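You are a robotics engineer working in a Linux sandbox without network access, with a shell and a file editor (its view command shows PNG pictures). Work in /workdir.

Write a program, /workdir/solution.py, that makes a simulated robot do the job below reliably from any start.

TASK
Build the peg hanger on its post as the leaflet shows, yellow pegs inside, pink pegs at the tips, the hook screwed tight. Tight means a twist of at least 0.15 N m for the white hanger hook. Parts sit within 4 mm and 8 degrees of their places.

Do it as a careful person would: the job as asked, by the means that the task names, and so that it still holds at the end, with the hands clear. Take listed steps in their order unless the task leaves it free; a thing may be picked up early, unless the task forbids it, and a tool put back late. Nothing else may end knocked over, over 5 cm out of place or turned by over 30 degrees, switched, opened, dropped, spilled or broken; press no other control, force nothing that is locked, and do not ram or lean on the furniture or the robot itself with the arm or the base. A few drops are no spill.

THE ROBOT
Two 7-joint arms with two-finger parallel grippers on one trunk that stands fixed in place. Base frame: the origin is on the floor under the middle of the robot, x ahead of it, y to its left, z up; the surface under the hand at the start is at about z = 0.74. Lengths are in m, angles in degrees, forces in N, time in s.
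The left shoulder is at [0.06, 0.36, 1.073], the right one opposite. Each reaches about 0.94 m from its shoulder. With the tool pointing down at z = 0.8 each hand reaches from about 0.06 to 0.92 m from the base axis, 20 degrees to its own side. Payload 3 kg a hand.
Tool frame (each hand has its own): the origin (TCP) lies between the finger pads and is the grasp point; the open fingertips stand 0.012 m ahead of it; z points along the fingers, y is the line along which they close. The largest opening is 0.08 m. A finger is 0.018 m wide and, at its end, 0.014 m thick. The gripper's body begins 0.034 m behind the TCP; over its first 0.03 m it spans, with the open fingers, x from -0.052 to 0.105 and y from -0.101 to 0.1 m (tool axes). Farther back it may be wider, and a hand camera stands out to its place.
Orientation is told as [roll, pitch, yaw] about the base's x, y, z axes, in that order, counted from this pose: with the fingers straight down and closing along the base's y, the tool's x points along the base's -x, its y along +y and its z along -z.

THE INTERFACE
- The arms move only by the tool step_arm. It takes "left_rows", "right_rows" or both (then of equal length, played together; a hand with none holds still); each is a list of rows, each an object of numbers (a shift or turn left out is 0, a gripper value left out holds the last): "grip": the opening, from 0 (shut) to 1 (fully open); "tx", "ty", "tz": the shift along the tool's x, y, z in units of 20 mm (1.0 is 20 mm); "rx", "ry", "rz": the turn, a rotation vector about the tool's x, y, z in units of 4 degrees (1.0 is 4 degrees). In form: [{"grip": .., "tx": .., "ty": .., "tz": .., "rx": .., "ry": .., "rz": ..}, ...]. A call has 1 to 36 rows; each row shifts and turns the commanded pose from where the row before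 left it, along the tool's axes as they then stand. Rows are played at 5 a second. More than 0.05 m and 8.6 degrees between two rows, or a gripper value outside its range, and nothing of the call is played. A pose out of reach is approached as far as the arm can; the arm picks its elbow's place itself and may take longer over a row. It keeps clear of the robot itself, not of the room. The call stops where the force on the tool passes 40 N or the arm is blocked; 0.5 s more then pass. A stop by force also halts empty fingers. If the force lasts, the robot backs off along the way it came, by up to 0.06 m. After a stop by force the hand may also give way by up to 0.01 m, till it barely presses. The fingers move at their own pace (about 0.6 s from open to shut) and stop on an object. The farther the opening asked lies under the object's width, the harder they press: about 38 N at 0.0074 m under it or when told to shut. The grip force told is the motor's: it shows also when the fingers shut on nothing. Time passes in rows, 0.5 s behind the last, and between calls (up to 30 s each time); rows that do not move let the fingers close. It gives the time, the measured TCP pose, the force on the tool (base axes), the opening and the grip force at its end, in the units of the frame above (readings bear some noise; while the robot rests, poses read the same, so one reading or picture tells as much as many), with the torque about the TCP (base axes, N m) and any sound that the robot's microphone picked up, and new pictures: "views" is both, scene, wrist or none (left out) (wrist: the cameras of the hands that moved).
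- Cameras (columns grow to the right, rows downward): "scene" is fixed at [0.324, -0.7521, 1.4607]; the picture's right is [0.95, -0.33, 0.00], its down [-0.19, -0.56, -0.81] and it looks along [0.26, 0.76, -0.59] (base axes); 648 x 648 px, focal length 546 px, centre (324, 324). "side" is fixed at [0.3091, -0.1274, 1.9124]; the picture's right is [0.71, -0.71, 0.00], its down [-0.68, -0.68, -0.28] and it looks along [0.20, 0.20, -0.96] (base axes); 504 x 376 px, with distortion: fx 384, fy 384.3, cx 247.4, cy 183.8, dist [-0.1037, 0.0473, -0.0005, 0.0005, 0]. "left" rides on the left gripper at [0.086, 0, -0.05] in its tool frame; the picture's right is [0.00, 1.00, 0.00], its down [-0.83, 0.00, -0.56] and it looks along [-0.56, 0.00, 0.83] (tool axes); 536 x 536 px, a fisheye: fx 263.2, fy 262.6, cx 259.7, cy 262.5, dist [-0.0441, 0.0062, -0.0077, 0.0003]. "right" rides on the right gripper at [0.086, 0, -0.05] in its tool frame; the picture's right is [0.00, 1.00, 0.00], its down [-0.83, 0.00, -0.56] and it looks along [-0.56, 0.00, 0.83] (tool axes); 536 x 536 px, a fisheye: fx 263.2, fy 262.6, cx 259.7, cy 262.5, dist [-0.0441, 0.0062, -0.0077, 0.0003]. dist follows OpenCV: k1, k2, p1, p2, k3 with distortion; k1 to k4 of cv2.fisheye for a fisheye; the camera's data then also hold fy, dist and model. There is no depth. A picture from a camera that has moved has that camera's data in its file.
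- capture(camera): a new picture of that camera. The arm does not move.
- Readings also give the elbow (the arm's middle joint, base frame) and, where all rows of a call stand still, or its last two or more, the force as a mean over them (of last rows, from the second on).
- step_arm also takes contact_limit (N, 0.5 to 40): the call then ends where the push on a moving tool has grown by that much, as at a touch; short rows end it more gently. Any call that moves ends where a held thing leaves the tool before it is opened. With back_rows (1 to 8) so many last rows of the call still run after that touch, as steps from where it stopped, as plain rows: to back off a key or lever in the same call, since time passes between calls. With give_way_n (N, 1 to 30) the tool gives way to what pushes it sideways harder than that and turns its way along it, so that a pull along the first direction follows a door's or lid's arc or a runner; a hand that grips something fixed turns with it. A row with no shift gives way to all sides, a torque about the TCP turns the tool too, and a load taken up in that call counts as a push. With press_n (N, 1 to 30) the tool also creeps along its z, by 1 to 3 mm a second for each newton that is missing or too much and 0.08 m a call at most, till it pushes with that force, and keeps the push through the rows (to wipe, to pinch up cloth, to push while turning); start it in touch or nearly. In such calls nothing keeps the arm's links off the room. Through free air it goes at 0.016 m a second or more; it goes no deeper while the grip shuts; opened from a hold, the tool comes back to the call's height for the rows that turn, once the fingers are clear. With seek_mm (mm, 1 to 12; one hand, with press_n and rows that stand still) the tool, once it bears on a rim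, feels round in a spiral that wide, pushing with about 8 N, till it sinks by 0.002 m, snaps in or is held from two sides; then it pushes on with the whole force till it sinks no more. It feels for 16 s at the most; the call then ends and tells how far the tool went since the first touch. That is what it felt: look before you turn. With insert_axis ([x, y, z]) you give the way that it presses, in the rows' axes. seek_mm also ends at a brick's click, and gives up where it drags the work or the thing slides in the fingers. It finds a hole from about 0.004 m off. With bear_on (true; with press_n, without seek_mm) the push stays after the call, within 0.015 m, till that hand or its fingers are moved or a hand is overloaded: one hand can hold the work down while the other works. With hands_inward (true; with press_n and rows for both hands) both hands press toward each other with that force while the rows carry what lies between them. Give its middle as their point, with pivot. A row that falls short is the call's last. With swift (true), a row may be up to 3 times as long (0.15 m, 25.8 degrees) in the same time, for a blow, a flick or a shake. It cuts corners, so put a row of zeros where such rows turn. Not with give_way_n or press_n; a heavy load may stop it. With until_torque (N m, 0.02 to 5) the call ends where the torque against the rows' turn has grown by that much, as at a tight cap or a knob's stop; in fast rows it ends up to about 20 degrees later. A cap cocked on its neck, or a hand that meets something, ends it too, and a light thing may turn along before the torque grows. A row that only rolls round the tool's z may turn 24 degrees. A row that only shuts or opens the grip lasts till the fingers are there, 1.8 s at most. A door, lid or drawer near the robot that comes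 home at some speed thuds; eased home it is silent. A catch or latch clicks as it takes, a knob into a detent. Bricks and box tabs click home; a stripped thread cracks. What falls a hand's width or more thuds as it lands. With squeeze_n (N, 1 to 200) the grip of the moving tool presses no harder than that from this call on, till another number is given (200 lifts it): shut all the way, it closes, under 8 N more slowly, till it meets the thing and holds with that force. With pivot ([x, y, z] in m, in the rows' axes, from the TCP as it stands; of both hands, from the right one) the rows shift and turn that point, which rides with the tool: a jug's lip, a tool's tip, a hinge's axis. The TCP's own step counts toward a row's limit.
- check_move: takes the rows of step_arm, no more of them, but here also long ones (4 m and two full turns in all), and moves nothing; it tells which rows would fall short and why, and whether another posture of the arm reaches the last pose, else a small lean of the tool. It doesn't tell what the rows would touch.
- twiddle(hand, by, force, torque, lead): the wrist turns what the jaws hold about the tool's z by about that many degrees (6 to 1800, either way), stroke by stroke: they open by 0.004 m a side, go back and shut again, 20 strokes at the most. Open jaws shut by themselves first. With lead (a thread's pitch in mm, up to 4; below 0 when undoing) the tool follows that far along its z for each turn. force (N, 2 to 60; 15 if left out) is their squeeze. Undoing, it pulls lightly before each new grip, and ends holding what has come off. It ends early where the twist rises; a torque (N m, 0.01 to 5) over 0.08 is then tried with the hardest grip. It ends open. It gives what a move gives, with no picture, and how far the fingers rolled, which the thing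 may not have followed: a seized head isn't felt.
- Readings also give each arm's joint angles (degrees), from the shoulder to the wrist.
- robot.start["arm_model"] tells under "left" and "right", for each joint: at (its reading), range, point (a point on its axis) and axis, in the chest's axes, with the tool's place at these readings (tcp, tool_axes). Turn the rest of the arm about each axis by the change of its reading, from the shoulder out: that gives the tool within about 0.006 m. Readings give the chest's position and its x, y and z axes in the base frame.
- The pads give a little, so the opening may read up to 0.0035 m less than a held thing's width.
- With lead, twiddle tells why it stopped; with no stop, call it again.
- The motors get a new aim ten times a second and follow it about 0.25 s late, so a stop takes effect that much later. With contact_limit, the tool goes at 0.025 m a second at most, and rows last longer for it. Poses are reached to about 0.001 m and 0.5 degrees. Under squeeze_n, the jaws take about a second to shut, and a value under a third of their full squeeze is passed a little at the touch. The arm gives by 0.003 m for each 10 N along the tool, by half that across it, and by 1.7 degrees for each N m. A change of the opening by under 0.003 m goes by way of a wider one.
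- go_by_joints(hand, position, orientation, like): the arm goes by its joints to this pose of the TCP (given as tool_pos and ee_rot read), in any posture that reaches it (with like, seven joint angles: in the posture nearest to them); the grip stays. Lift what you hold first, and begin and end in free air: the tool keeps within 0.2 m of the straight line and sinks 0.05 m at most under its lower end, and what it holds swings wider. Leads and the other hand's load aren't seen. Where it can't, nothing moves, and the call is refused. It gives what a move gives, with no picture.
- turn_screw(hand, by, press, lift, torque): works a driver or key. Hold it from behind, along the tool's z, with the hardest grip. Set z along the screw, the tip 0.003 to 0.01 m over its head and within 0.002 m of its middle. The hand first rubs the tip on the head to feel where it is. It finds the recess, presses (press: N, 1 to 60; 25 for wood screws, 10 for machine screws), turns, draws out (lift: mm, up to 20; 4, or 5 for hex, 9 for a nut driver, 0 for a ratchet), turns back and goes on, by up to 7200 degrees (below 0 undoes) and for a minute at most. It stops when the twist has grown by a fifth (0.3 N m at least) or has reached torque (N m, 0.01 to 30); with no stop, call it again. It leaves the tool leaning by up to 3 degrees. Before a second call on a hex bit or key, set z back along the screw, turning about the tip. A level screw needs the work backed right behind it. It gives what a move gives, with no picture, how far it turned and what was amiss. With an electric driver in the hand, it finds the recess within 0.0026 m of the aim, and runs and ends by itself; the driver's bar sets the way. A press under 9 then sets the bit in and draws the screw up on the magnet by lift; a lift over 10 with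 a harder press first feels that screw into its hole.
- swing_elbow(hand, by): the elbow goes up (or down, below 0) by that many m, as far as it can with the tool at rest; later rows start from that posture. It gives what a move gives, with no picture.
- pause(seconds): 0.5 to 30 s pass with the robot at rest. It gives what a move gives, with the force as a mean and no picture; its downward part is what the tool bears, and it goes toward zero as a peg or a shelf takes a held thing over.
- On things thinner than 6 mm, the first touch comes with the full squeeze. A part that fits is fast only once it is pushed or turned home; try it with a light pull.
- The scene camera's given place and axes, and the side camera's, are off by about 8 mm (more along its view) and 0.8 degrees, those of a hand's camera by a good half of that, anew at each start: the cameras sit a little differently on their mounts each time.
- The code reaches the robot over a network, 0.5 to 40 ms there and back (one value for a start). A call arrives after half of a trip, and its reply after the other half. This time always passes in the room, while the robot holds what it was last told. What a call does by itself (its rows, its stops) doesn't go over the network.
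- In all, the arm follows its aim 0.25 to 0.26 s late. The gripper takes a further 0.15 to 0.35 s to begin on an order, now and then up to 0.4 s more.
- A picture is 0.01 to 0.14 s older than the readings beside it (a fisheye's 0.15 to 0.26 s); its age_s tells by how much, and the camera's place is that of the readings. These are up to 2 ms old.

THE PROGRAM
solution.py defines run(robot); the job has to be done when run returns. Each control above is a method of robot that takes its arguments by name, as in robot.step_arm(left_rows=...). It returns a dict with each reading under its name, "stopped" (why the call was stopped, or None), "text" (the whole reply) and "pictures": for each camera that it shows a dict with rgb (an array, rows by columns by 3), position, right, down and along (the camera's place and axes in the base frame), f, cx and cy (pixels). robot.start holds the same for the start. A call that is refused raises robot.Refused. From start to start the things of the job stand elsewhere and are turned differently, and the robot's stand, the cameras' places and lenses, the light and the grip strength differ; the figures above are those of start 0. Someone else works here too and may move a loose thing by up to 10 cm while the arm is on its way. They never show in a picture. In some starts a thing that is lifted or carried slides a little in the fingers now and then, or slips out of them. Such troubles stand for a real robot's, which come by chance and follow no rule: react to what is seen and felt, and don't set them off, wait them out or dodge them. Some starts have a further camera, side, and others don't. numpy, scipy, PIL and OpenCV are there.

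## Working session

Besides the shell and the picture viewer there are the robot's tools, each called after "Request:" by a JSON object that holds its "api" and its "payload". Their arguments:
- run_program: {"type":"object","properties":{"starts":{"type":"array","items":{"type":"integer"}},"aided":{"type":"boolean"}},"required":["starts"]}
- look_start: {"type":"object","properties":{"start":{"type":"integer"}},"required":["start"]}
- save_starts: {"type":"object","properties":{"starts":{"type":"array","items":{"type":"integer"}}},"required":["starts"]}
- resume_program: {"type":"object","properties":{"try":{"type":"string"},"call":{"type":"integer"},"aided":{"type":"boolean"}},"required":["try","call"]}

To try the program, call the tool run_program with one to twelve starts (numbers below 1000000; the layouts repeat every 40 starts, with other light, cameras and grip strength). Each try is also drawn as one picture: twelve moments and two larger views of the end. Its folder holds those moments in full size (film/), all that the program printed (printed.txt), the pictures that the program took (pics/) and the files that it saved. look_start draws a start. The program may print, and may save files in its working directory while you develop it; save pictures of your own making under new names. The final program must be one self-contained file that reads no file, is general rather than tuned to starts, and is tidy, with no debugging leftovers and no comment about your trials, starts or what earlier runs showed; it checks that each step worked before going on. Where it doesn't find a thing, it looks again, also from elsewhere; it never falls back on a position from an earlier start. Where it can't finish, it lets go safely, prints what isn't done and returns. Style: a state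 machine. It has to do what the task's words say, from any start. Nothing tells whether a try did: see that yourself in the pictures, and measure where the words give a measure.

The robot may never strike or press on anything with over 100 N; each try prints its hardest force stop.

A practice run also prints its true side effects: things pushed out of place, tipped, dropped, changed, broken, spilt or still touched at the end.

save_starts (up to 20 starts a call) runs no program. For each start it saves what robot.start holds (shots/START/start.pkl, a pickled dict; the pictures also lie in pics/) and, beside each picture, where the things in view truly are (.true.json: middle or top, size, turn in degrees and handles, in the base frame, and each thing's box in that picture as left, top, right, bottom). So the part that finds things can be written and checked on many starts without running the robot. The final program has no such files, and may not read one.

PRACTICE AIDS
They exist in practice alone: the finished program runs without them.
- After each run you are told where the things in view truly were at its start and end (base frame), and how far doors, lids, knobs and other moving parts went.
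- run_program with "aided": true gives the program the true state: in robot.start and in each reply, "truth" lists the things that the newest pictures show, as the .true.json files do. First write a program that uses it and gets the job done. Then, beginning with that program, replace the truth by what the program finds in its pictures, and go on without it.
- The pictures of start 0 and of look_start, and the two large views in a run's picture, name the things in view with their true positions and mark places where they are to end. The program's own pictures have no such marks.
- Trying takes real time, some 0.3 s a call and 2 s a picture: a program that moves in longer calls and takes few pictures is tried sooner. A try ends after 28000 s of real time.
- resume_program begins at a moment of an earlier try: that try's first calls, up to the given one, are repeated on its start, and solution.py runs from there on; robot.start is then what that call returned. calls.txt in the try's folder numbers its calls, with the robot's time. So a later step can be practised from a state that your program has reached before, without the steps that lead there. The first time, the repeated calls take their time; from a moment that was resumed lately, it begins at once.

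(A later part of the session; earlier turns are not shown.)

```bash
cd /workdir && cat src/60_job.py
```

```text
# ---------------------------------------------------------------- the job

PARKS = {"left": shift(0.30, 0.36, 1.15) @ DOWN, "right": shift(0.30, -0.40, 1.15) @ DOWN}
LOOKOUTS = ((0.5, 0.28, 1.12), (0.66, 0.28, 1.1), (0.5, -0.2, 1.12), (0.66, -0.2, 1.1))
CORNERS = ((0.5, 0.35), (0.8, 0.35), (0.5, 0.05), (0.8, 0.05), (0.5, -0.25), (0.8, -0.25))
HEADINGS = (0, 80, -80)
HOVER = 0.045
TIGHT = 0.35
RING_OPENING = 0.07
IN_HAND = (0.5, 0.4, 2.5, 0.7, 1.4, 1.5)
SLID = (2, 0.4, 6, 0.7, 8, 2)
IN_RACK = (0.6, 0.6, 0.3, 0, 0, 1.4)
LEANING = (3, 3, 2, 4, 4, 4)
OFFSETS = (0, 0, 1, -1, 2, -2, 3, -3, 0.5, -0.5, 1.5, -1.5)
PATIENCE = 12


class Job:
    """Each state is a method that returns the next state; a setback leads to recover."""

    def __init__(self, robot):
        self.rig, self.bench = Rig(robot), Bench()
        self.hands = [Hand(self.rig, side) for side in PARKS]
        self.hand, self.planner = self.hands[0], Planner(self.bench, self.hands)
        self.views, self.places, self.uncalibrated = [], [], self.hands[::-1]
        self.move, self.tight, self.towed, self.tries = None, False, False, 0
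        self.setbacks, self.progress = 0, 0

    def run(self, state):
        while state is not None:
            checkpoint(self, state)  #DEV
            try:
                state = state()
            except Setback as setback:
                print(f"Setback: {setback}.")
                log("SETBACK", state.__name__, setback)  #DEV
                self.setbacks += 1
                state = self.recover if self.setbacks <= PATIENCE else self.give_up

    # ------------------------------------------------------------ getting about

    def use(self, hand):
        """Makes a hand the working one and parks the other."""
        for other in self.hands:
            if other is not hand and other.active:
                self.hand = other
                self.travel(PARKS[other.side])
            other.active = other is hand
        self.hand = hand

    def travel(self, goal, opening=None):
        self.hand.travel(self.bench.space(self.hand.load), goal, opening)

    def look_at(self, place, height, heading=0, tilt=0):
        """A view from as nearly over a place as the hand can get."""
        hand, space = self.hand, self.bench.space()
        ray = unit(np.subtract(place[:2], hand.shoulder[:2]))
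        attitude = turn(z=np.degrees(np.arctan2(ray[1], ray[0])) + hand.sign * heading) @ DOWN @ turn(y=tilt)
        for back in np.arange(0.04, 0.4, 0.01):
            tool = shift(*place[:2] - back * ray, height + max(0.0, back - 0.2)) @ attitude
            if hand.strain(tool) < np.inf and space.travel_gap(hand, tool, hand.width) > 0.015:
                self.travel(tool)
                return hand.look()
        raise Setback("there is no room to look from")

    def lose(self, part):
        """Strikes a part off, to be looked for around its last place."""
        self.bench.forget(part)
        self.places = [part.middle[:2]] + sorted(CORNERS, key=lambda corner: norm(corner - part.middle[:2]))[:3]

    # ------------------------------------------------------------ finding things

    def survey(self):
        """Finds the walls, the leaflets and the post."""
        self.views = []
        for x, y, z in LOOKOUTS:
            self.use(self.hands[y < 0])
            self.travel(shift(x, y, z + 0.01 * self.setbacks) @ DOWN, FULL_OPENING)
            self.views.append(self.hand.look())
        self.bench.measure_room(self.views[:2], self.views[2:])
        found = [item for view in self.views for item in search(view, POST, (0.4, -0.3), (0.95, 0.45))]
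        if not found:
            raise Setback("the post is not in sight")
        self.bench.set_post(max(found, key=first)[1])
        return self.calibrate

    def calibrate(self):
        """Learns how a hand's camera sits, from views of the post."""
        post = self.bench.post
        self.use(self.uncalibrated[0])
        views = [self.look_at(spot(post.pose), *stance)
                 for stance in ((0.96, 80), (0.92, 0, 15), (0.97, 0, -15), (0.93, -80), (0.94, -170))]
        pose, match = calibrate(self.hand, post.pose, views + [view for view in self.views if view.hand is self.hand])
        if match < SURE - 0.1:
            self.bench.post = None
            raise Setback("the views of the post do not agree")
        post.pose = max((pose, pose @ turn(z=90)), key=lambda pose: fit(SPIGOT, pose, views, [0.3] * 6, FINE)[1])
        del self.uncalibrated[0]
        if self.uncalibrated:
            return self.calibrate
        self.bench.take_stock(self.views)
        self.places = list(CORNERS)
        return self.search

    def search(self):
        """Looks for missing parts around one place after another."""
        if not (self.bench.missing() and self.places):
            return self.choose
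        place = np.array(self.places.pop(0))
        if place[1] * self.hand.sign < -0.2:
            self.use(self.hands[int(place[1] < 0)])
        views = [self.look_at(place, 1.0, heading) for heading in HEADINGS]
        self.bench.take_stock(views, place)
        return self.search

    # ------------------------------------------------------------ moving a part

    def choose(self):
        shape, self.move = self.bench.next_shape(), None
        if self.bench.built(HOOK) and not self.tight:
            return self.reach_hook
        if shape is None:
            return self.inspect
        if not self.bench.loose(shape):
            self.places = [np.add(corner, 0.01 * self.setbacks - 0.03) for corner in CORNERS]
            self.setbacks += PATIENCE // 2
            raise Setback(f"no {shape.name} is in sight")
        if shape in PEGS.values() and self.bench.rack is not None and not self.towed:
            self.move = self.planner.tow()
        self.move = self.move or self.planner.next_move(shape)
        if self.move is None or self.setbacks > PATIENCE:
            print(f"There is no way to bring a {shape.name}.")
            return self.give_up
        if isinstance(self.move, Drag):
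            return self.drag
        log("move", self.move.hand.side, self.move.part.shape.name, say(self.move.part.pose), "->", say(self.move.goal), "cost", round(self.move.cost, 1), "grasp", say(self.move.grasp.tool))  #DEV
        return self.approach

    def approach(self):
        """Hovers over the part and sees whether it lies where it was seen."""
        hand, part, grasp = self.move[1:4]
        self.use(hand)
        expected = part.pose
        self.travel(backed(expected @ grasp.tool, expected, HOVER), grasp.width + SPARE_OPENING)
        view, racked = hand.look(), part.seat in self.bench.holes
        rack_gone = racked and not self.bench.refit_rack(view)
        if part.shape is ARM:
            self.bench.tell_side_up(part, view)
        if not any(self.bench.refit(part, [view], spreads) for spreads in ([IN_RACK] if racked else [LYING, LEANING])):
            if rack_gone and not self.bench.find_rack(self.look_at(self.bench.rack.middle, 1.05)):
                raise Setback("the rack is not where it was")
            if apart(expected, part.pose)[0] > 5 * MM:
                return self.choose
            self.bench.ghosts.append(part)
            self.lose(part)
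            raise Setback(f"the {part.shape.name} is not where it was")
        distance, angle = apart(expected, part.pose)
        if distance > 5 * MM or angle > 5:
            return self.choose
        return self.tow if self.move.errand and self.move.errand.part is self.bench.rack else self.grasp

    def grasp(self):
        hand, part, grasp = self.move[1:4]
        self.take(part, grasp)
        seat, depth = part.seat, 0.0 if part.seat is None else part.seat.depth
        if seat is None or seat in self.bench.holes:
            free = not hand.feel(raised(hand.aim, depth + 0.012), 5 * MM, 6)
        else:
            free = hand.draw_out(depth + 0.012)
        if not free:
            hand.slide(part.pose @ grasp.tool, (0, 0, 0), [1], 4)
            self.let_go(grasp.width + SPARE_OPENING)
            raise Setback(f"the {part.shape.name} does not come free")
        self.bench.put(part, None)
        return self.poke if self.move.errand else self.carry

    def take(self, part, grasp):
        hand, tool = self.hand, part.pose @ grasp.tool
        hand.go(hand.corrected(backed(tool, part.pose, 0.8 * HOVER), (0, 0, 0)))
        if hand.feel(hand.corrected(backed(tool, part.pose, 2 * MM), (0, 0, 0)), 5 * MM, 4):
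            raise Setback(f"the fingers touched something beside the {part.shape.name}")
        hand.settle(tool, tolerance=0.5 * MM)
        hand.grip(0.0)
        log("  grip", hand.width, (hand.force - hand.tare).round(1))  #DEV
        if not -3.5 * MM < hand.width - grasp.width < 2 * MM:
            hand.grip(grasp.width + SPARE_OPENING)
            raise Setback(f"the fingers missed the {part.shape.name}")
        hand.load, hand.hold = part, inverse(grasp.tool)

    def carry(self):
        hand, seat, goal = self.hand, self.move.seat, self.move.goal
        self.travel(raised(goal @ inverse(hand.hold), seat.depth + 0.018))
        self.tries = 0
        return self.insert

    def sight(self):
        """Looks at the load and its seat; returns the tool's pose with the load seated."""
        hand, part, _, seat, goal = self.move[1:6]
        view = hand.look()
        pose, match = fit(part.shape, part.pose, [view], IN_HAND, COARSE, (), plumbed(hand.pose), 4)
        if match < SURE + 0.1:
            slid = fit(part.shape, part.pose, [view], SLID, COARSE, (), plumbed(hand.pose), 5)
            pose, match = slid if slid[1] > max(match + 0.07, SURE + 0.08) else (pose, match)
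        log("  hold", np.round(np.r_[spot(inverse(hand.pose) @ pose @ inverse(hand.hold)) / MM, rotation_of(inverse(hand.pose) @ pose @ inverse(hand.hold))], 1), round(match, 2))  #DEV
        if match > SURE - 0.1 and (not self.tries or apart(pose, part.pose)[0] > 1.5 * MM):
            part.pose, hand.hold = pose, inverse(hand.pose) @ pose
        elif match <= SURE - 0.1 and self.tries > 2:
            raise Setback(f"the {part.shape.name} sits badly in the fingers")
        if seat in self.bench.holes:
            self.bench.refit_rack(view)
        elif seat.parent in self.bench.built(ARM) and not self.bench.refit(seat.parent, [view], ON_HANGER):
            self.bench.follow_hanger(view)
        return min(seat.poses(part.shape), key=lambda pose: apart(pose, goal)[1]) @ inverse(hand.hold)

    def insert(self):
        """Lowers the load into its seat. After a miss it rises and aims anew, later a little to either side."""
        hand, part, grasp, seat = self.move[1:5]
        target, entry = self.sight(), seat.depth / MM
        target = shift(*unit(np.cross(target[:3, 1], [0, 0, 1])) * OFFSETS[self.tries] * MM) @ target
        foot, enough = carried(hand.hold, part.shape.foot), 5 if seat.parent is None else 2

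        def height():
            return (carried(hand.pose, foot) - carried(target, foot))[2] / MM

        if not hand.slide(target, foot, [entry + 8], 4):
            hand.settle(raised(target, (entry + 2.5) * MM), foot)
            if part.shape in PEGS.values() and seat.parent is not None:
                enough = entry - 12
                if not hand.slide(target, foot, [entry - 5], 3) and hand.push()[2] < 0.7:
                    last = 1.5 + grasp.drop / MM
                    if hand.slide(target, foot, [*np.arange(entry - 15, last + 8, -10), last], 3):
                        hand.ease_off(enough - height())
            else:
                hand.slide(target, foot, [entry - 5, 3, -1] if entry > 8 else [-1], 3)
                log("  lowered to", round(height(), 1))  #DEV
                if height() > enough and seat.parent is not None:
                    hand.seek()
        log("  inserted to", round(height(), 1))  #DEV
        if height() < enough:
            return self.release
        hand.go(raised(hand.aim, (entry + 18 - height()) * MM), stride=4 * MM)
        self.tries += 1
        if self.tries == len(OFFSETS):
            raise Setback(f"the {part.shape.name} does not go in")
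        return self.insert

    def let_go(self, opening):
        hand = self.hand
        pose = hand.unload().pose
        hand.grip(opening)
        hand.go(backed(hand.aim, pose, HOVER), stride=0.015)

    def release(self):
        """Lets go and sees whether the part has stayed in its seat."""
        hand, part, grasp, seat = self.move[1:5]
        self.let_go(grasp.width + SPARE_OPENING)
        part.pose = raised(part.pose, (spot(seat.pose) - spot(part.pose))[2])
        if seat.parent is None:
            if tipped(part):
                self.lose(part)
            return self.search
        view = self.look_at(spot(seat.pose), 0.97) if lean_of(hand.pose @ DOWN) > 25 else hand.look()
        if part.shape is ARM:
            self.bench.refit(seat.parent, [view], (0.3, 0.3, 0.3, 0.2, 0.2, 1.5))
        if seat.parent in self.bench.built(ARM):
            self.bench.follow_hanger(view)
        seen = self.bench.refit(part, [view], SEATED, 0.4)
        log("  seated", say(inverse(seat.pose) @ part.pose))  #DEV
        if not (seen and seat.holds(part)):
            self.lose(part)
            raise Setback(f"the {part.shape.name} is not in its seat")
        self.bench.put(part, seat)
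        built = sum(len(self.bench.built(shape)) for shape in STEPS)
        if built > self.progress:
            self.progress, self.setbacks = built, 0
        return self.search

    # ------------------------------------------------------------ making room

    def drag(self):
        """Pulls a part that cannot be gripped along the table, then looks where it has got to."""
        (hand, part, tool, step), self.move = self.move, None
        self.setbacks += 0.5
        log("drag", hand.side, say(part.pose), "tool", say(tool), step.round(3))  #DEV
        self.use(hand)
        self.planner.shunned.append(tool)
        self.travel(raised(tool, HOVER), 0.0)
        expected = part.middle
        if not self.bench.refit(part, [hand.look()], LYING, 0.4):
            self.lose(part)
            raise Setback(f"the {part.shape.name} is not where it was")
        tool = shift(*(part.middle - expected)[:2]) @ tool
        if hand.feel(hand.corrected(raised(tool, 3 * MM), (0, 0, 0)), 5 * MM, 4):
            raise Setback(f"the fingers touched something beside the {part.shape.name}")
        hand.feel(raised(hand.aim, -8 * MM), MM, 3)
        hand.rub(step)
        log("  dragged", say(hand.pose), hand.force - hand.tare)  #DEV
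        hand.go(raised(hand.aim, HOVER), stride=0.015)
        part.pose = shift(*step) @ part.pose
        self.lose(part)
        return self.search

    def poke(self):
        """Pushes a part that the hand cannot get at along the table, with the held peg for a stick."""
        hand, part, tool, step = self.move.errand
        log("poke", hand.side, say(part.pose), "tool", say(tool), step.round(3))  #DEV
        self.setbacks += 1
        self.travel(raised(tool, 0.03))
        hand.rest()
        hand.tare = hand.force
        if not hand.feel(hand.corrected(tool, (0, 0, 0)), 5 * MM, 3):
            hand.feel(shift(*step) @ hand.aim, 4 * MM, 4)
        log("  poked", say(hand.pose), hand.force - hand.tare)  #DEV
        hand.go(raised(hand.aim, 0.06), stride=0.015)
        part.pose = shift(*0.8 * step) @ part.pose
        self.lose(part)
        return self.carry

    def tow(self):
        """Pulls the rack away from the post, with one of its pegs for a handle."""
        hand, part, grasp = self.move[1:4]
        step, before = self.move.errand.step, spot(part.pose)
        self.take(part, grasp)
        self.towed = True
        hand.feel(shift(*step[:2]) @ hand.aim, 2.5 * MM, 15)
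        log("  towed", say(hand.pose), hand.force - hand.tare)  #DEV
        hand.go(shift(*-MM * unit(step[:2])) @ hand.pose)
        step = spot(hand.pose @ hand.hold) - before
        self.let_go(grasp.width + SPARE_OPENING)
        self.bench.move(self.bench.rack, shift(*step[:2]) @ self.bench.rack.pose)
        part.pose = part.seat.pose
        self.bench.find_rack(self.look_at(self.bench.rack.middle, 1.0))
        return self.choose

    # ------------------------------------------------------------ screwing the hook

    def ring_grasp(self, hand):
        """The upright grasp of the hook that leaves the most room to turn it clockwise."""
        pose = self.bench.built(HOOK)[0].pose
        upright = shift(*spot(pose)) @ turn(z=yaw_of(pose))
        tools = [upright @ grasp.tool for grasp in grasps_of(HOOK) if grasp.cost == 0]
        return min(tools, key=lambda tool: abs(hand.wrist(tool)[1] - ROLL_LIMIT + 100))

    def reach_hook(self):
        self.use(min(self.hands, key=lambda hand: hand.strain(raised(self.ring_grasp(hand), HOVER))))
        self.travel(raised(self.ring_grasp(self.hand), HOVER), RING_OPENING)
        self.hand.rest()
        self.hand.tare = self.hand.force
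        if self.hand.feel(raised(self.hand.aim, -HOVER), 5 * MM, 4):
            raise Setback("the fingers touched something beside the hook")
        self.tries = 0
        return self.grip_hook

    def grip_hook(self):
        hand, hook = self.hand, self.bench.built(HOOK)[0]
        if not self.bench.refit(hook, [hand.look()], (1, 1, 1.5, 1, 1, 3), 0.4):
            if not self.tight:
                self.lose(hook)
            raise Setback("the hook is not seen where it was")
        hand.settle(self.ring_grasp(hand), tolerance=0.4 * MM)
        hand.grip(0.0)
        if not 6 * MM < hand.width < 11 * MM:
            hand.grip(RING_OPENING)
            raise Setback("the fingers missed the hook")
        hand.load, hand.hold = hook, inverse(hand.pose) @ hook.pose
        return self.centre if self.tight else self.stroke

    def stroke(self):
        """Turns the hook as far as the wrist goes, or until it is tight."""
        hand, left = self.hand, self.bench.thread_left()
        angle = min(180, hand.wrist(hand.pose)[1] + ROLL_LIMIT - 15)
        self.tries += 1
        log("  stroke", round(left, 1), round(angle))  #DEV
        if self.tries > 14:
            raise Setback("the hook does not screw down")
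        if hand.roll(angle, 15 if left > 2.5 else 5, press_n=3, until_torque=0.2):
            if left > 4:
                hand.roll(-min(90, ROLL_LIMIT - hand.wrist(hand.pose)[1]), 10, press_n=2)
                raise Setback("the hook binds on its thread")
            for _ in range(8):
                hand.roll(1.5, 1.5)
                log("    torque", hand.reading("ft_torque"))  #DEV
                if hand.reading("ft_torque")[2] > TIGHT:
                    self.tight = True
                    hand.roll(-5, 2.5)
                    return self.centre
        hand.unload()
        hand.aim = hand.pose
        hand.grip(RING_OPENING)
        hand.roll(hand.wrist(hand.aim)[1] - hand.wrist(self.ring_grasp(hand))[1], 23)
        return self.grip_hook

    def centre(self):
        """Turns the hanger by its hook to the middle of its play."""
        hand = self.hand
        for _ in range(4):
            view = hand.look()
            hook = hand.load.pose
            twist = self.bench.follow_hanger(view)
            hand.load.pose = hook
            if abs(twist) < 0.3:
                break
            hand.roll(twist, 2)
        self.let_go(RING_OPENING)
        return self.choose

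    # ------------------------------------------------------------ ending

    def inspect(self):
        """Looks the hanger over: every peg in its slot, and the arms over their places."""
        views = [self.look_at(spot(self.bench.post.pose), 1.03, heading) for heading in (60, -100)]
        twist = np.mean([self.bench.follow_hanger(view) for view in views])
        for peg in [part for shape in PEGS.values() for part in self.bench.built(shape)]:
            if not (self.bench.shows_peg(peg.seat, views) is peg.shape
                    or self.bench.refit(peg, views, SEATED, SURE + 0.1) and peg.seat.holds(peg)):
                self.lose(peg)
                raise Setback(f"a {peg.shape.name} has left its slot")
        if abs(twist) > 0.6 and self.setbacks < PATIENCE:
            self.setbacks += PATIENCE // 3
            return self.reach_hook
        self.park()
        print("The hanger is built.")
        return None

    def park(self):
        for hand in self.hands:
            self.hand = hand
            with contextlib.suppress(Setback):
                if hand.active:
                    self.travel(PARKS[hand.side])

    def recover(self):
        """Gets the hand free and empty, and takes the job up again."""
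        hand, move, self.move = self.hand, self.move, None
        hand.aim = hand.pose
        if hand.load is not None and hand.width < 3 * MM:
            self.lose(hand.unload())
            hand.grip(0.03)
        elif move is not None and move.part in self.bench.parts:
            self.planner.shunned.append((move.goal if hand.load else move.part.pose) @ move.grasp.tool)
        if hand.load is not None and hand.load.seat is not None:
            self.let_go(RING_OPENING)
        self.rise()
        if hand.load is not None:
            self.move = self.planner.way_out(hand, self.bench.vacant(self.bench.holes) * (hand.load.shape in PEGS.values()))
            return self.carry if self.move else self.give_up
        if self.bench.post is None:
            return self.survey
        return self.calibrate if self.uncalibrated else self.search

    def rise(self):
        """Backs straight up out of a tight spot."""
        hand = self.hand
        space = self.bench.space(hand.load)
        for _ in range(4):
            above = raised(hand.aim, 0.015)
            if space.travel_gap(hand, hand.aim, hand.width) > 0.012 or hand.feel(above, 5 * MM, 6):
                break

    def give_up(self):
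        """Sets down what is held, takes the hands away and tells what is not done."""
        hand = self.hand
        hand.aim = hand.pose
        with contextlib.suppress(Setback):
            self.rise()
            move = hand.load and hand.load.seat is None and self.planner.way_out(hand, [])
            if move:
                self.travel(raised(move.goal @ move.grasp.tool, 0.02))
                hand.feel(raised(hand.aim, -0.02), 2 * MM, 3)
        with contextlib.suppress(Setback):
            if hand.load is not None:
                self.let_go(min(hand.width + SPARE_OPENING, FULL_OPENING))
        self.park()
        undone = [f"{count - len(self.bench.built(shape))} x {shape.name} not placed"
                  for shape, count in STEPS.items() if len(self.bench.built(shape)) < count]
        print("Not done:", ", ".join(undone + ["hook not screwed tight"] * (not self.tight)) or "the last check")
        return None


def run(robot):
    job = Job(robot)
    job.run(job.survey)
```

```bash
cd /workdir && cp -r src src_bak_0610 && cat dev/ed.py dev/build.py dev/x_drop2.py dev/x_stop.py dev/t38.py dev/t57.py dev/ev.sh dev/simall.sh; grep -h "room" runs/026_*/printed.txt | cut -c1-60 | head -8
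```

```text
def sub(f,a,b):
    f='/workdir/src/'+f.replace('.py','')+'.py' if '/' not in f else f
    t=open(f).read(); assert t.count(a)==1,(f,a,t.count(a)); open(f,'w').write(t.replace(a,b))
def cut(f,a,b,new):
    f='/workdir/src/'+f.replace('.py','')+'.py' if '/' not in f else f
    t=open(f).read(); i=t.index(a); j=t.index(b,i) if b else len(t); open(f,'w').write(t[:i]+new+t[j:])
import glob,sys,re,base64,zlib
def source(dev=True):
    t=''.join(open(f).read() for f in sorted(glob.glob('/workdir/src/*.py')))
    if not dev: t=''.join(l for l in t.splitlines(True) if not l.rstrip().endswith('#DEV'))
    return t
if __name__=='__main__':
    # final | dev [extra.py] [state.pkl]
    if sys.argv[1]=='final': t=source(False)
    else:
        t=source(True)+open('/workdir/dev/harness.py').read()
        for a in sys.argv[1:]:
            if a.endswith('.pkl'):
                n=int(re.search(r'state_(\d+)',a).group(1))
                t+=f'\n_DATA={base64.b64encode(zlib.compress(open(a,"rb").read()))!r}\ndef resumed(robot): return restore(robot,_DATA,{n})\ndef run(robot):\n    job,name=resumed(robot) if robot.start["time_s"]>1 else (Job(robot),"survey")\n    job.run(getattr(job,name))\n'
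        for a in sys.argv[1:]:
            if a.endswith('.py'): t+=open(a).read()
    open('/workdir/solution.py','w').write(t); compile(t,'solution.py','exec'); print(len(t.splitlines()),'lines')

# practice drops at an even chance along the carry: open the fingers on the way, as a slip would
_RNG = [None]; _PLAN = {}; _ARM = [None]
_carry = Job.carry
def carry(self):
    if _RNG[0] is None:
        _RNG[0] = r = np.random.default_rng(int(1e4 * abs(self.rig.robot.start["left_tool_pos"][0]) + 1e7 * abs(self.rig.robot.start["right_tool_pos"][1])))
        _PLAN.update(DROPS(r)); log("PLAN", _PLAN)
    name = self.hand.load.shape.name
    if name in _PLAN and _PLAN[name] and self.move.seat.parent is not None and self.move.seat not in self.bench.holes and not self.move.errand:
        _PLAN[name][0] -= 1
        if _PLAN[name][0] < 0:
            _PLAN[name].pop(0); _ARM[0] = (spot(self.bench.post.pose), _RNG[0].uniform(0, 1))
    try: return _carry(self)
    finally: _ARM[0] = None
Job.carry = carry
_call3 = Rig.call
_play = Hand.play
def play(self, poses, opening=None, **options):
    if _ARM[0] and self.load is not None:
        c, share = _ARM[0]
        k = int(share * min(len(poses), 36)); _ARM[0] = None; w = self.width
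        log("DROP", self.load.shape.name, say(poses[k] @ self.hold), "row", k, "of", len(poses), "r", round(1e3 * norm((spot(poses[k]) - c)[:2])))
        def call(rig, control, **a):
            rows = a[self.side + "_rows"]; rows[k]["grip"] = float(min(1, (w + 0.006) / 0.08))
            Rig.call = _call3
            _call3(rig, control, **{self.side + "_rows": rows[:k + 5]})
            return _call3(rig, control, **{self.side + "_rows": [{"grip": 0.0}]})
        Rig.call = call
    return _play(self, poses, opening, **options)
Hand.play = play
def DROPS(r):
    return {"hub": [0] * (r.random() < 0.5), "arm": [int(r.integers(0, 3)), int(r.integers(1, 4))], "hook": [0] * (r.random() < 0.6), "yellow peg": [int(r.integers(0, 3)), int(r.integers(1, 3))], "pink peg": [int(r.integers(0, 3)), int(r.integers(1, 3))]}

# stop a practice run as soon as one more part is built in
_release = Job.release
def release(self):
    before = sum(len(self.bench.built(s)) for s in STEPS)
    state = _release(self)
    if sum(len(self.bench.built(s)) for s in STEPS) > before and not self.bench.missing() and not any(p.seat is None and lean_of(p.pose) > 20 for p in self.bench.parts):
        print("stopped after recovery"); return None
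    return state
Job.release = release
from lib import *
def show(m):
    if m is None: return 'NONE'
    if isinstance(m,Drag): return f'drag {m.hand.side} tilt {lean_of(m.tool@DOWN):.0f} at {say(m.tool)} step {(m.step*1e3).round()}'
    if m.errand: return 'poke with '+m.part.shape.name+' '+show(m.errand)
    return f'move {m.hand.side} cost {m.cost:.1f} grasp lean {lean_of(m.grasp.tool@DOWN):.0f} w{m.grasp.width*1e3:.0f} tool lean {lean_of(m.part.pose@m.grasp.tool@DOWN):.0f} -> '+('table' if m.seat.parent is None else m.seat.parent.shape.name)+say(m.goal)
if __name__=='__main__':
  for a in sys.argv[1:]:
    r,c=a.split(':');j=load_state(max(f for f in glob.glob(f'/workdir/runs/{r}/state_*choose.pkl') if int(f.split('state_')[1][:4])<=int(c)))
    b=j.bench;j.planner.shunned=[];sh=b.next_shape();t=time.time()
    print(a,sh.name,'post',say(b.post.pose),'rack',say(b.rack.pose),[say(p.pose) for p in b.loose(sh) if p.seat is None][:2])
    print('   ',show(j.planner.next_move(sh)),f'{time.time()-t:.0f}s',flush=True)
from top import *
import warnings;warnings.simplefilter('ignore')
from t38 import show
ims=[];ov=[]
for run,call,v in (('029_start89',284,47),('029_start89',367,67),('029_start97',486,84)):
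    j=load_state(max(f for f in glob.glob(f'/workdir/runs/{run}/state_*choose.pkl') if int(f.split('state_')[1][:4])<=call));b=j.bench;pl=j.planner
    p=b.loose(HOOK)[0];sp=b.space(p);print(run,say(p.pose))
    ok=[]
    for g in grasps_of(HOOK):
        tool=p.pose@g.tool
        for h in j.hands:
            if h.strain(tool)<np.inf:
                gaps=np.round(np.array(sp.hand_gaps(h,tool,g.width+SPARE_OPENING))*1e3);c=sp.crowding(h,tool,g.width+SPARE_OPENING,p.pose)
                if gaps.min()>-25: print('  ',h.side[0],round(g.width*1e3),'own lean',round(lean_of(g.tool@DOWN)),'lean',round(lean_of(tool@DOWN)),gaps,round(c,1))
                if c<np.inf: ok.append(tool)
    ts=pl.table_seats(p);on=pl.onward([p],b.seats[HOOK],ts);print(len(ts),len(on),show(pl.direct([p],on)))
    ims.append(top(b,ok[:1],p,run,.6));ov.append(overlay(load_view(f'/workdir/runs/{run}/view_{v:03d}.pkl'),HOOK,p.pose,420,30))
cv2.imwrite('a.png',np.vstack([np.hstack(ims),np.hstack(ov)]))
# events of a run: bash dev/ev.sh runs/NNN_*
for d in "$@"; do echo "== $d"; awk '/SETBACK|DROP/{f=1} f||/\] drag|towed/' $d/log.txt | grep -E "SETBACK|DROP|\] drag |\] poke|towed|heard: (crack)|  found " | sed -E 's/\[ *[0-9.]+ (c[0-9]+) (v[0-9]+)\]/\1 \2/; s/SETBACK/!/; s/ +/ /g; s/([0-9])\.[0-9]+e\+02/\1xx/g; s/\.[0-9] /  /g; s/\.[0-9]?\]/]/g; s/ +/ /g' | cut -c1-${W:-100}; done
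export OMP_NUM_THREADS=1 OPENBLAS_NUM_THREADS=1
cd /workdir/dev
python sim.py 0 1 2 3 4 5 6 7 8 9 > s1.txt 2>&1 &
python sim.py 10 11 12 13 14 15 16 17 18 19 > s2.txt 2>&1; wait; cat s1.txt s2.txt
```

```bash
cd /workdir && cat dev/sim.py dev/t20.py dev/lib.py dev/top.py; ls runs | tail -12
```

```text
from ik import *
import sys,os
L=pickle.load(open('/workdir/dev/layouts.pkl','rb'))
SH={'hub':HUB,'arm':ARM,'hook':HOOK}
class FakeRobot:
    class Refused(Exception): pass
    def __init__(s,start):
        s.start=s.r=dict(start);s.k={h:Kin(start,h) for h in('left','right')};s.aim={h:s.k[h].fk(s.k[h].q)[0] for h in s.k};s.stat={h:[] for h in s.k};s.n=0;s.sw=0;s.dev=0
    def read(s):
        for h,k in s.k.items():
            T=k.fk(k.q)[0];s.r[h+'_tool_pos']=spot(T);s.r[h+'_ee_rot']=Rotation.from_matrix((T@DOWN)[:3,:3]).as_euler('xyz',degrees=True);s.r[h+'_joint angles']=k.q.copy()
        s.r['stopped']=None;s.n+=1;return s.r
    def note(s,h): k=s.k[h];s.stat[h].append([k.elbow()[1],abs(k.swivel()),abs(k.q[0]),np.delete(np.minimum(k.q-k.rng[:,0],k.rng[:,1]-k.q),3).min(),apart(k.fk(k.q)[0],s.aim[h])[0]])
    def step_arm(s,**a):
        for h in s.k:
            for r in a.get(h+'_rows',()):
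                v=np.array([r.get(x,0) for x in ROW_KEYS]);A=s.aim[h];s.aim[h]=A@shift(*v[:3]*.02)@turn(*v[3:]*4)
                s.k[h].goto(A@shift(*v[:3]*.01)@turn(*v[3:]*2));s.k[h].goto(s.aim[h]);s.note(h)
                if 'grip' in r: s.r[h+'_gripper_width']=max(.01,r['grip']*.08)
        return s.read()
    def go_by_joints(s,hand,position,orientation,like):
        k=s.k[hand];q0=k.q;k.q=np.array(like);k.goto(s.aim[hand]);s.sw+=1;s.dev=max(s.dev,apart(k.fk((q0+k.q)/2)[0],s.aim[hand])[0]);s.note(hand);return s.read()
    def report(s,wall):
        o=''
        for h,v in s.stat.items():
            v=np.array(v or [[0]*5]);o+=f' |{h[0]}'+(f' wall {(wall-v[:,0].max())*1e3:.0f}' if h=='left' else '')+f' sw {v[:,1].max():.0f} q1 {v[:,2].max():.0f} marg {v[:,3].min():.0f} err {v[:,4].max()*1e3:.0f}'
        return o+f' | swings {s.sw} dev {s.dev*1e3:.0f} calls {s.n}'
def make(k,L=L):
    s=pickle.load(open(f'/workdir/shots/{k%20}/start.pkl','rb'));rig=Rig(FakeRobot(s))
    hands=[Hand(rig,h) for h in('left','right')];b=Bench();b.walls=L[k]['walls'];b.leaflets=[Part(LEAFLET,P) for P in L[k]['leaflets']]
    for n,P in L[k]['parts']:
        if n=='post': b.set_post(P)
        elif n=='rack': b.set_rack(P if abs(yaw_of(P))<90 else P@turn(z=180))
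        else: b.parts.append(Part(SH[n],P))
    for h,c in zip(b.holes,'YPYYPPYYPPPY'): b.parts.append(Part(PEGS['yellow' if c=='Y' else 'pink'],h.pose,h))
    return b,hands
def sim(k,L=L,routes=True):
    b,hands=make(k,L);pl=Planner(b,hands);out=[];t=time.time();paths={h.side:[('start',[h.aim])] for h in hands}
    towed=False
    for n in range(40):
        sh=b.next_shape()
        if sh is None: break
        if sh in PEGS.values() and not towed:
            m=pl.tow()
            if m:
                towed=True;step=m.errand.step;b.move(b.rack,shift(*step)@b.rack.pose);out.append(f'TOW{m.hand.side[0]}{(step*1000).round()}({m.cost:.0f})');continue
        m=pl.next_move(sh)
        if m and not isinstance(m,Drag) and m.errand:
            d=m.errand;out.append(f'POKE{d.hand.side[0]}{(d.part.middle*1000).round()}{(d.step*1000).round()}');d.part.pose=shift(*d.step*.7)@d.part.pose;continue
        if isinstance(m,Drag):
            d=m
            if d:
                out.append(f'DRAG{d.hand.side[0]}{(d.part.middle*1000).round()}{(d.step*1000).round()}/{lean_of(d.tool@DOWN):.0f}');pl.shunned.append(d.tool)
                if routes:
                    h=d.hand
                    for o in hands:
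                        if o is not h and o.active: o.travel(b.space(),PARKS[o.side],.03)
                        o.active=o is h
                    try: h.travel(b.space(),raised(d.tool,HOVER),0.0)
                    except Setback as e: out.append('!'+str(e))
                    for T in (d.tool,shift(*d.step)@d.tool,raised(shift(*d.step)@d.tool,HOVER)): h.play(h.line(h.aim,T))
                d.part.pose=shift(*d.step*.85)@d.part.pose;continue
        if not m: out.append('STUCK '+sh.name+str([(p.middle*1000).round() for p in b.loose(sh)][:3]));break
        h=m.hand;tool=m.part.pose@m.grasp.tool;final=m.seat in b.seats[m.part.shape];dr=min(m.grasp.drop,m.seat.depth);note=''
        def go(h,T,op,tag):
            try: h.travel(b.space(h.load),T,op);r=''
            except Setback as e:
                r='!'+tag+str(e)[:6];pickle.dump((h.aim,T,op,h.side,h.hold,h.load and h.load.shape.name,[(p.shape.name,p.pose) for p in b.things(h.load)],b.walls),open(f'/tmp/fail{k}.pkl','wb'));h.play(h.line(h.aim,T))
            return r
        def put(T): h.play(h.line(h.aim,T))
        for o in hands:
            if o is not h and o.active and routes: note+=go(o,PARKS[o.side],.03,'p')
            o.active=o is h
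        if routes:
            note+=go(h,backed(tool,m.part.pose,.045),m.grasp.width+SPARE_OPENING,'a');put(tool)
            put(raised(tool,(m.part.seat.depth if m.part.seat else 0)+.015));h.load,h.hold=m.part,inverse(m.grasp.tool)
            note+=go(h,raised(m.goal@m.grasp.tool,m.seat.depth+.022),m.grasp.width,'c');h.load=None;put(raised(m.goal@m.grasp.tool,dr));put(raised(m.goal@m.grasp.tool,.045+dr))
        m.part.pose=m.goal@shift(z=-.0095*(sh is HOOK and final));b.put(m.part,m.seat if m.seat.parent else None)
        tilt=round(lean_of(m.grasp.tool@DOWN))
        out.append(('' if final else 'RELAY:')+h.side[0].upper()+m.part.shape.name[0]+(f'/{tilt}' if tilt else '')+('w' if m.grasp.width>.02 or m.grasp.width<.007 else '')+(f'({m.cost:.0f})' if m.cost>5 else '')+note)
    print(k,' '.join(out),f'{time.time()-t:.0f}s','\n    ',hands[0].rig.robot.report(b.walls[1]),flush=True)
if __name__=='__main__':
    for k in map(int,sys.argv[1:]): sim(k)
# stray pegs at random places: can the planner bring them home?
from sim import *
def finished(k,rng):
    b,hands=make(k)
    for sh in (HUB,ARM,HOOK):
        for p in b.loose(sh):
            s=b.vacant(b.seats[sh])[0];p.pose=s.pose@shift(z=-.0095*(sh is HOOK));b.put(p,s)
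    n=rng.integers(0,12)
    for i in range(n):
        sh=b.next_shape();p=b.loose(sh)[0];S=b.vacant(b.seats[sh]);s=S[rng.integers(len(S))];p.pose=s.pose;b.put(p,s)
    return b,hands
def setup(seed):
    rng=np.random.default_rng(seed);k=seed%20;b,hands=finished(k,rng);sh=b.next_shape();p=b.loose(sh)[0];b.put(p,None)
    while True:
        u=rng.random();c=spot(b.rack.pose)*(1-u)+spot(b.post.pose)*u+rng.normal(0,.05,3)
        rest=sh.rests[rng.integers(len(sh.rests))]
        p.pose=shift(*c[:2],TABLE)@turn(z=rng.random()*360)@shift(*-carried(rest,sh.middle)[:2])@rest
        if b.space(p).box_gaps(sh.boxes(),p.pose)[0].min()>.004 and norm(p.middle-b.post.middle)>.085 and abs(carried(inverse(b.rack.pose),p.middle)[:2]/[.092,.075]).max()>1: break
    return b,hands,sh,p
def trial(seed):
    b,hands,sh,p=setup(seed)
    pl=Planner(b,hands);out=[f'{seed} r{pl.distance(p)*1e3:.0f} {(p.middle[:2]*1e3).round()} {"flat" if abs(p.pose[2,1])>.5 else "edge" if abs(p.pose[2,0])>.5 else "stand" if p.pose[2,2]>0 else "head"}'];t=time.time()
    for n in range(8):
        m=pl.next_move(sh)
        if not m: out.append('STUCK');break
        h=m.hand
        for o in hands:
            if o is not h and o.active: o.travel(b.space(),PARKS[o.side],.03)
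            o.active=o is h
        def go(T,op):
            try: h.travel(b.space(h.load),T,op)
            except Setback as e: out.append('!'+str(e)[:10]);h.play(h.line(h.aim,T))
        if isinstance(m,Drag):
            out.append(f'drag{(m.step*1e3).round()}');pl.shunned.append(m.tool);p.pose=shift(*m.step*.6)@p.pose;continue
        if m.errand:
            d=m.errand;out.append(f'poke{(d.step*1e3).round()}');T=m.part.pose@m.grasp.tool;go(raised(T,.07),.014);h.load,h.hold=m.part,inverse(m.grasp.tool)
            go(raised(d.tool,.03),.014);h.play(h.line(h.aim,raised(shift(*d.step)@d.tool,.06)));go(raised(T,.076),.014);h.load=None;p.pose=shift(*d.step*.6)@p.pose;continue
        tool=p.pose@m.grasp.tool;go(backed(tool,p.pose,.045),m.grasp.width+SPARE_OPENING);h.play(h.line(h.aim,tool));h.play(h.line(h.aim,raised(tool,.012)));h.load,h.hold=p,inverse(m.grasp.tool)
        G=m.goal@m.grasp.tool;go(raised(G,m.seat.depth+.018),m.grasp.width);h.load=None;dr=min(m.grasp.drop,m.seat.depth);h.play(h.line(h.aim,raised(G,dr)));h.play(h.line(h.aim,raised(G,dr+.045)))
        out.append(f'{h.side[0]}/{lean_of(m.grasp.tool@DOWN):.0f}>'+('table' if m.seat.parent is None else m.seat.parent.shape.name))
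        p.pose=m.goal
        if m.seat.parent is not None: break
    print(*out,f'{time.time()-t:.0f}s',hands[0].rig.robot.report(b.walls[1]),flush=True)
if __name__=="__main__":
    for s in range(int(sys.argv[1]),int(sys.argv[2])): trial(s)
import sys,pickle,glob,json,time,types
sys.path.insert(0,'/workdir/dev')
import build
for _f in sorted(glob.glob('/workdir/src/*.py')): exec(compile(open(_f).read(),_f,'exec'))
def rpy_pose(p,rpy):
    T=shift(*p);T[:3,:3]=Rotation.from_euler('xyz',rpy,degrees=True).as_matrix();return T@DOWN
def fake(pic,read,h,mount=None,wood=None):
    hand=types.SimpleNamespace(pose=rpy_pose(read[h+'_tool_pos'],read[h+'_ee_rot']),width=read[h+'_gripper_width'],mount=MOUNT if mount is None else mount,wood=wood,side=h)
    return View(pic,hand)
def start_views(k):
    s=pickle.load(open(f'/workdir/shots/{k}/start.pkl','rb'))
    return {h:fake(s['pictures'][h],s,h) for h in('left','right')}
def truth(k):
    out={}
    for f in glob.glob(f'/workdir/shots/{k}/pics/*.true.json'):
        for t in json.load(open(f))['things']: out[(t['name'],tuple(t['centre']))]=t
    return list(out.values())
def true_part(t):
    T=shift(*t['centre'])@turn(z=t['yaw']);n=t['name']
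    if 'hub' in n: return Part(HUB,T@shift(z=-.025))
    if 'arm' in n: return Part(ARM,T@shift(-.0558,0,-.01))
    return Part(PEGS[n.split()[0]],T@shift(z=.0245))
def old_views(run):
    p=pickle.load(open('/workdir/dev/p0.pkl','rb'));out=[]
    for f in sorted(glob.glob(run+'/shot_*.pkl')):
        d=pickle.load(open(f,'rb'));h=d['cam']
        v=fake(d,d['read'],h,nudged(MOUNT,[p[h[0]+k] for k in 'xyzabc']));v.name=d['name'];out.append(v)
    return out
def overlay(view,shape,pose,size=440,pad=14,others=(),text=''):
    eye=carried(inverse(pose),spot(view.camera));P,T=shape.outline(eye);W=carried(pose,P)
    ok=~shape.hides(P,eye,-.15*MM)&view.shows(W)
    for o in others: ok&=~o.hides(W,spot(view.camera),0.)
    allp=view.project(W);uv=allp[ok];b=uv if len(uv) else allp
    c=(b.min(0)+b.max(0))/2;r=(b.max(0)-b.min(0)).max()/2+pad;k=size/2/r
    A=np.array([[-k,0,size/2+k*c[0]],[0,-k,size/2+k*c[1]]]);im=cv2.warpAffine(view.image[:,:,::-1].astype(np.uint8),A,(size,size),flags=cv2.INTER_CUBIC)
    for q in uv: cv2.circle(im,tuple(int(v) for v in (A[:,:2]@q+A[:,2])*16),18,(0,0,255) if shape.colour!='pink' else (0,255,0),-1,cv2.LINE_AA,4)
    cv2.putText(im,text,(4,16),0,.5,(0,0,0),3);cv2.putText(im,text,(4,16),0,.5,(0,255,0),1)
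    return im
def grid(ims,n,f='/workdir/dev/a.png'):
    ims=list(ims)
    while len(ims)%n: ims.append(0*ims[0])
    cv2.imwrite(f,np.vstack([np.hstack(ims[i:i+n]) for i in range(0,len(ims),n)]))
def say(T): return f'{(spot(T)*1000).round(1)} {Rotation.from_matrix(T[:3,:3]).as_euler("ZYX",degrees=True).round(1)}'
def load_view(f,mount=None):
    d=pickle.load(open(f,'rb'));d['rgb']=cv2.imdecode(d['png'],1)
    hand=types.SimpleNamespace(pose=d['tool'],width=d['width'],mount=d['mount'] if mount is None else mount,wood=d['wood'],side=d['side'])
    return View(d,hand)
def run_views(run): return [load_view(f) for f in sorted(glob.glob(run+'/view_*.pkl'))]
def plot(x,ys,ylim,title='',size=(220,200),marks=()):
    im=np.full((size[1],size[0],3),255,np.uint8);X=lambda v:(v-x[0])/(x[-1]-x[0])*size[0];Y=lambda v:(ylim[1]-v)/(ylim[1]-ylim[0])*size[1]
    cv2.line(im,(0,int(Y(0))),(size[0],int(Y(0))),(200,200,200));cv2.rectangle(im,(0,0),(size[0]-1,size[1]-1),(150,150,150))
    for m in marks: cv2.line(im,(int(X(m)),0),(int(X(m)),size[1]),(0,200,0))
    for y,c in zip(ys,((0,0,0),(0,0,255),(255,0,0),(0,160,0))):
        ok=np.isfinite(y);cv2.polylines(im,[np.int32(np.c_[X(np.asarray(x)),Y(np.asarray(y))][ok]*16)],False,c,1,cv2.LINE_AA,4)
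    cv2.putText(im,title,(3,14),0,.45,(0,0,0),1);return im

LOG=[]
def log(*a): LOG.append(a)
def load_state(f):
    import io
    shapes={s.name:s for s in (POST,HUB,ARM,HOOK,RACK,LEAFLET,*PEGS.values())}
    class U(pickle.Unpickler):
        def persistent_load(self,p): return {'shape':shapes.get(p[1]),'rig':None,'view':None,'eye':EYE,'class':globals().get(p[1])}[p[0]]
    return U(open(f,'rb')).load()[0]
def state_at(run,call):
    return load_state(max(f for f in glob.glob(run+'/state_*.pkl') if int(f.split('state_')[1][:4])<=call))
def checkpoint(*a): pass
from lib import *
def top(b,tools=(),mark=None,text='',k=.8):
    im=np.full((int(850*k),int(700*k),3),255,np.uint8);uv=lambda P:np.int32(np.c_[(P[:,0]-.3)*1e3*k,(.5-P[:,1])*1e3*k])
    col={'blue':(255,120,0),'yellow':(0,200,220),'pink':(200,100,255),'white':(170,170,170),'grey':(90,90,90),None:(40,80,130)}
    for t in sorted(b.things(),key=lambda t:t.points()[:,2].max()+.01*(t.shape in PEGS.values())):
        for c in t.shape.corners: cv2.fillConvexPoly(im,cv2.convexHull(uv(carried(t.pose,c))),col[t.shape.colour])
    if mark is not None:
        for c in mark.shape.corners: cv2.polylines(im,[cv2.convexHull(uv(carried(mark.pose,c)))],True,(0,0,255))
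    for T in tools:
        for lo,hi in hand_boxes(0): cv2.polylines(im,[cv2.convexHull(uv(carried(T,np.array(list(itertools.product(*zip(lo,hi)))))))],True,(0,150,0))
    cv2.rectangle(im,(-5,int((.5-b.walls[1])*1e3*k)),(int((b.walls[0]-.3)*1e3*k),9999),(0,0,0));cv2.putText(im,text,(5,20),0,.6,(0,0,0),2);return im
if __name__=='__main__':
    ims=[]
    for a in sys.argv[1:]:
        r,c=a.split(':');j=load_state(max(f for f in glob.glob(f'/workdir/runs/{r}/state_*choose.pkl') if int(f.split('state_')[1][:4])<=int(c)))
        b=j.bench;p=[p for p in b.loose(b.next_shape()) if p.seat is None][-1];sp=b.space(p)
        P=[(h,T) for T in presses_on(p) for h in j.hands if h.strain(T)<np.inf and sp.crowding(h,T,0.)<np.inf];print(a,len(P),[(h.side[0],round(lean_of(T@DOWN))) for h,T in P][:10])
        ims.append(top(b,[T for h,T in P[:1]],p,a))
    grid(ims,len(ims))
026_start53
026_start54
027_start49
028_start49
029_start80
029_start81
029_start86
029_start89
029_start92
029_start95
029_start96
029_start97
```

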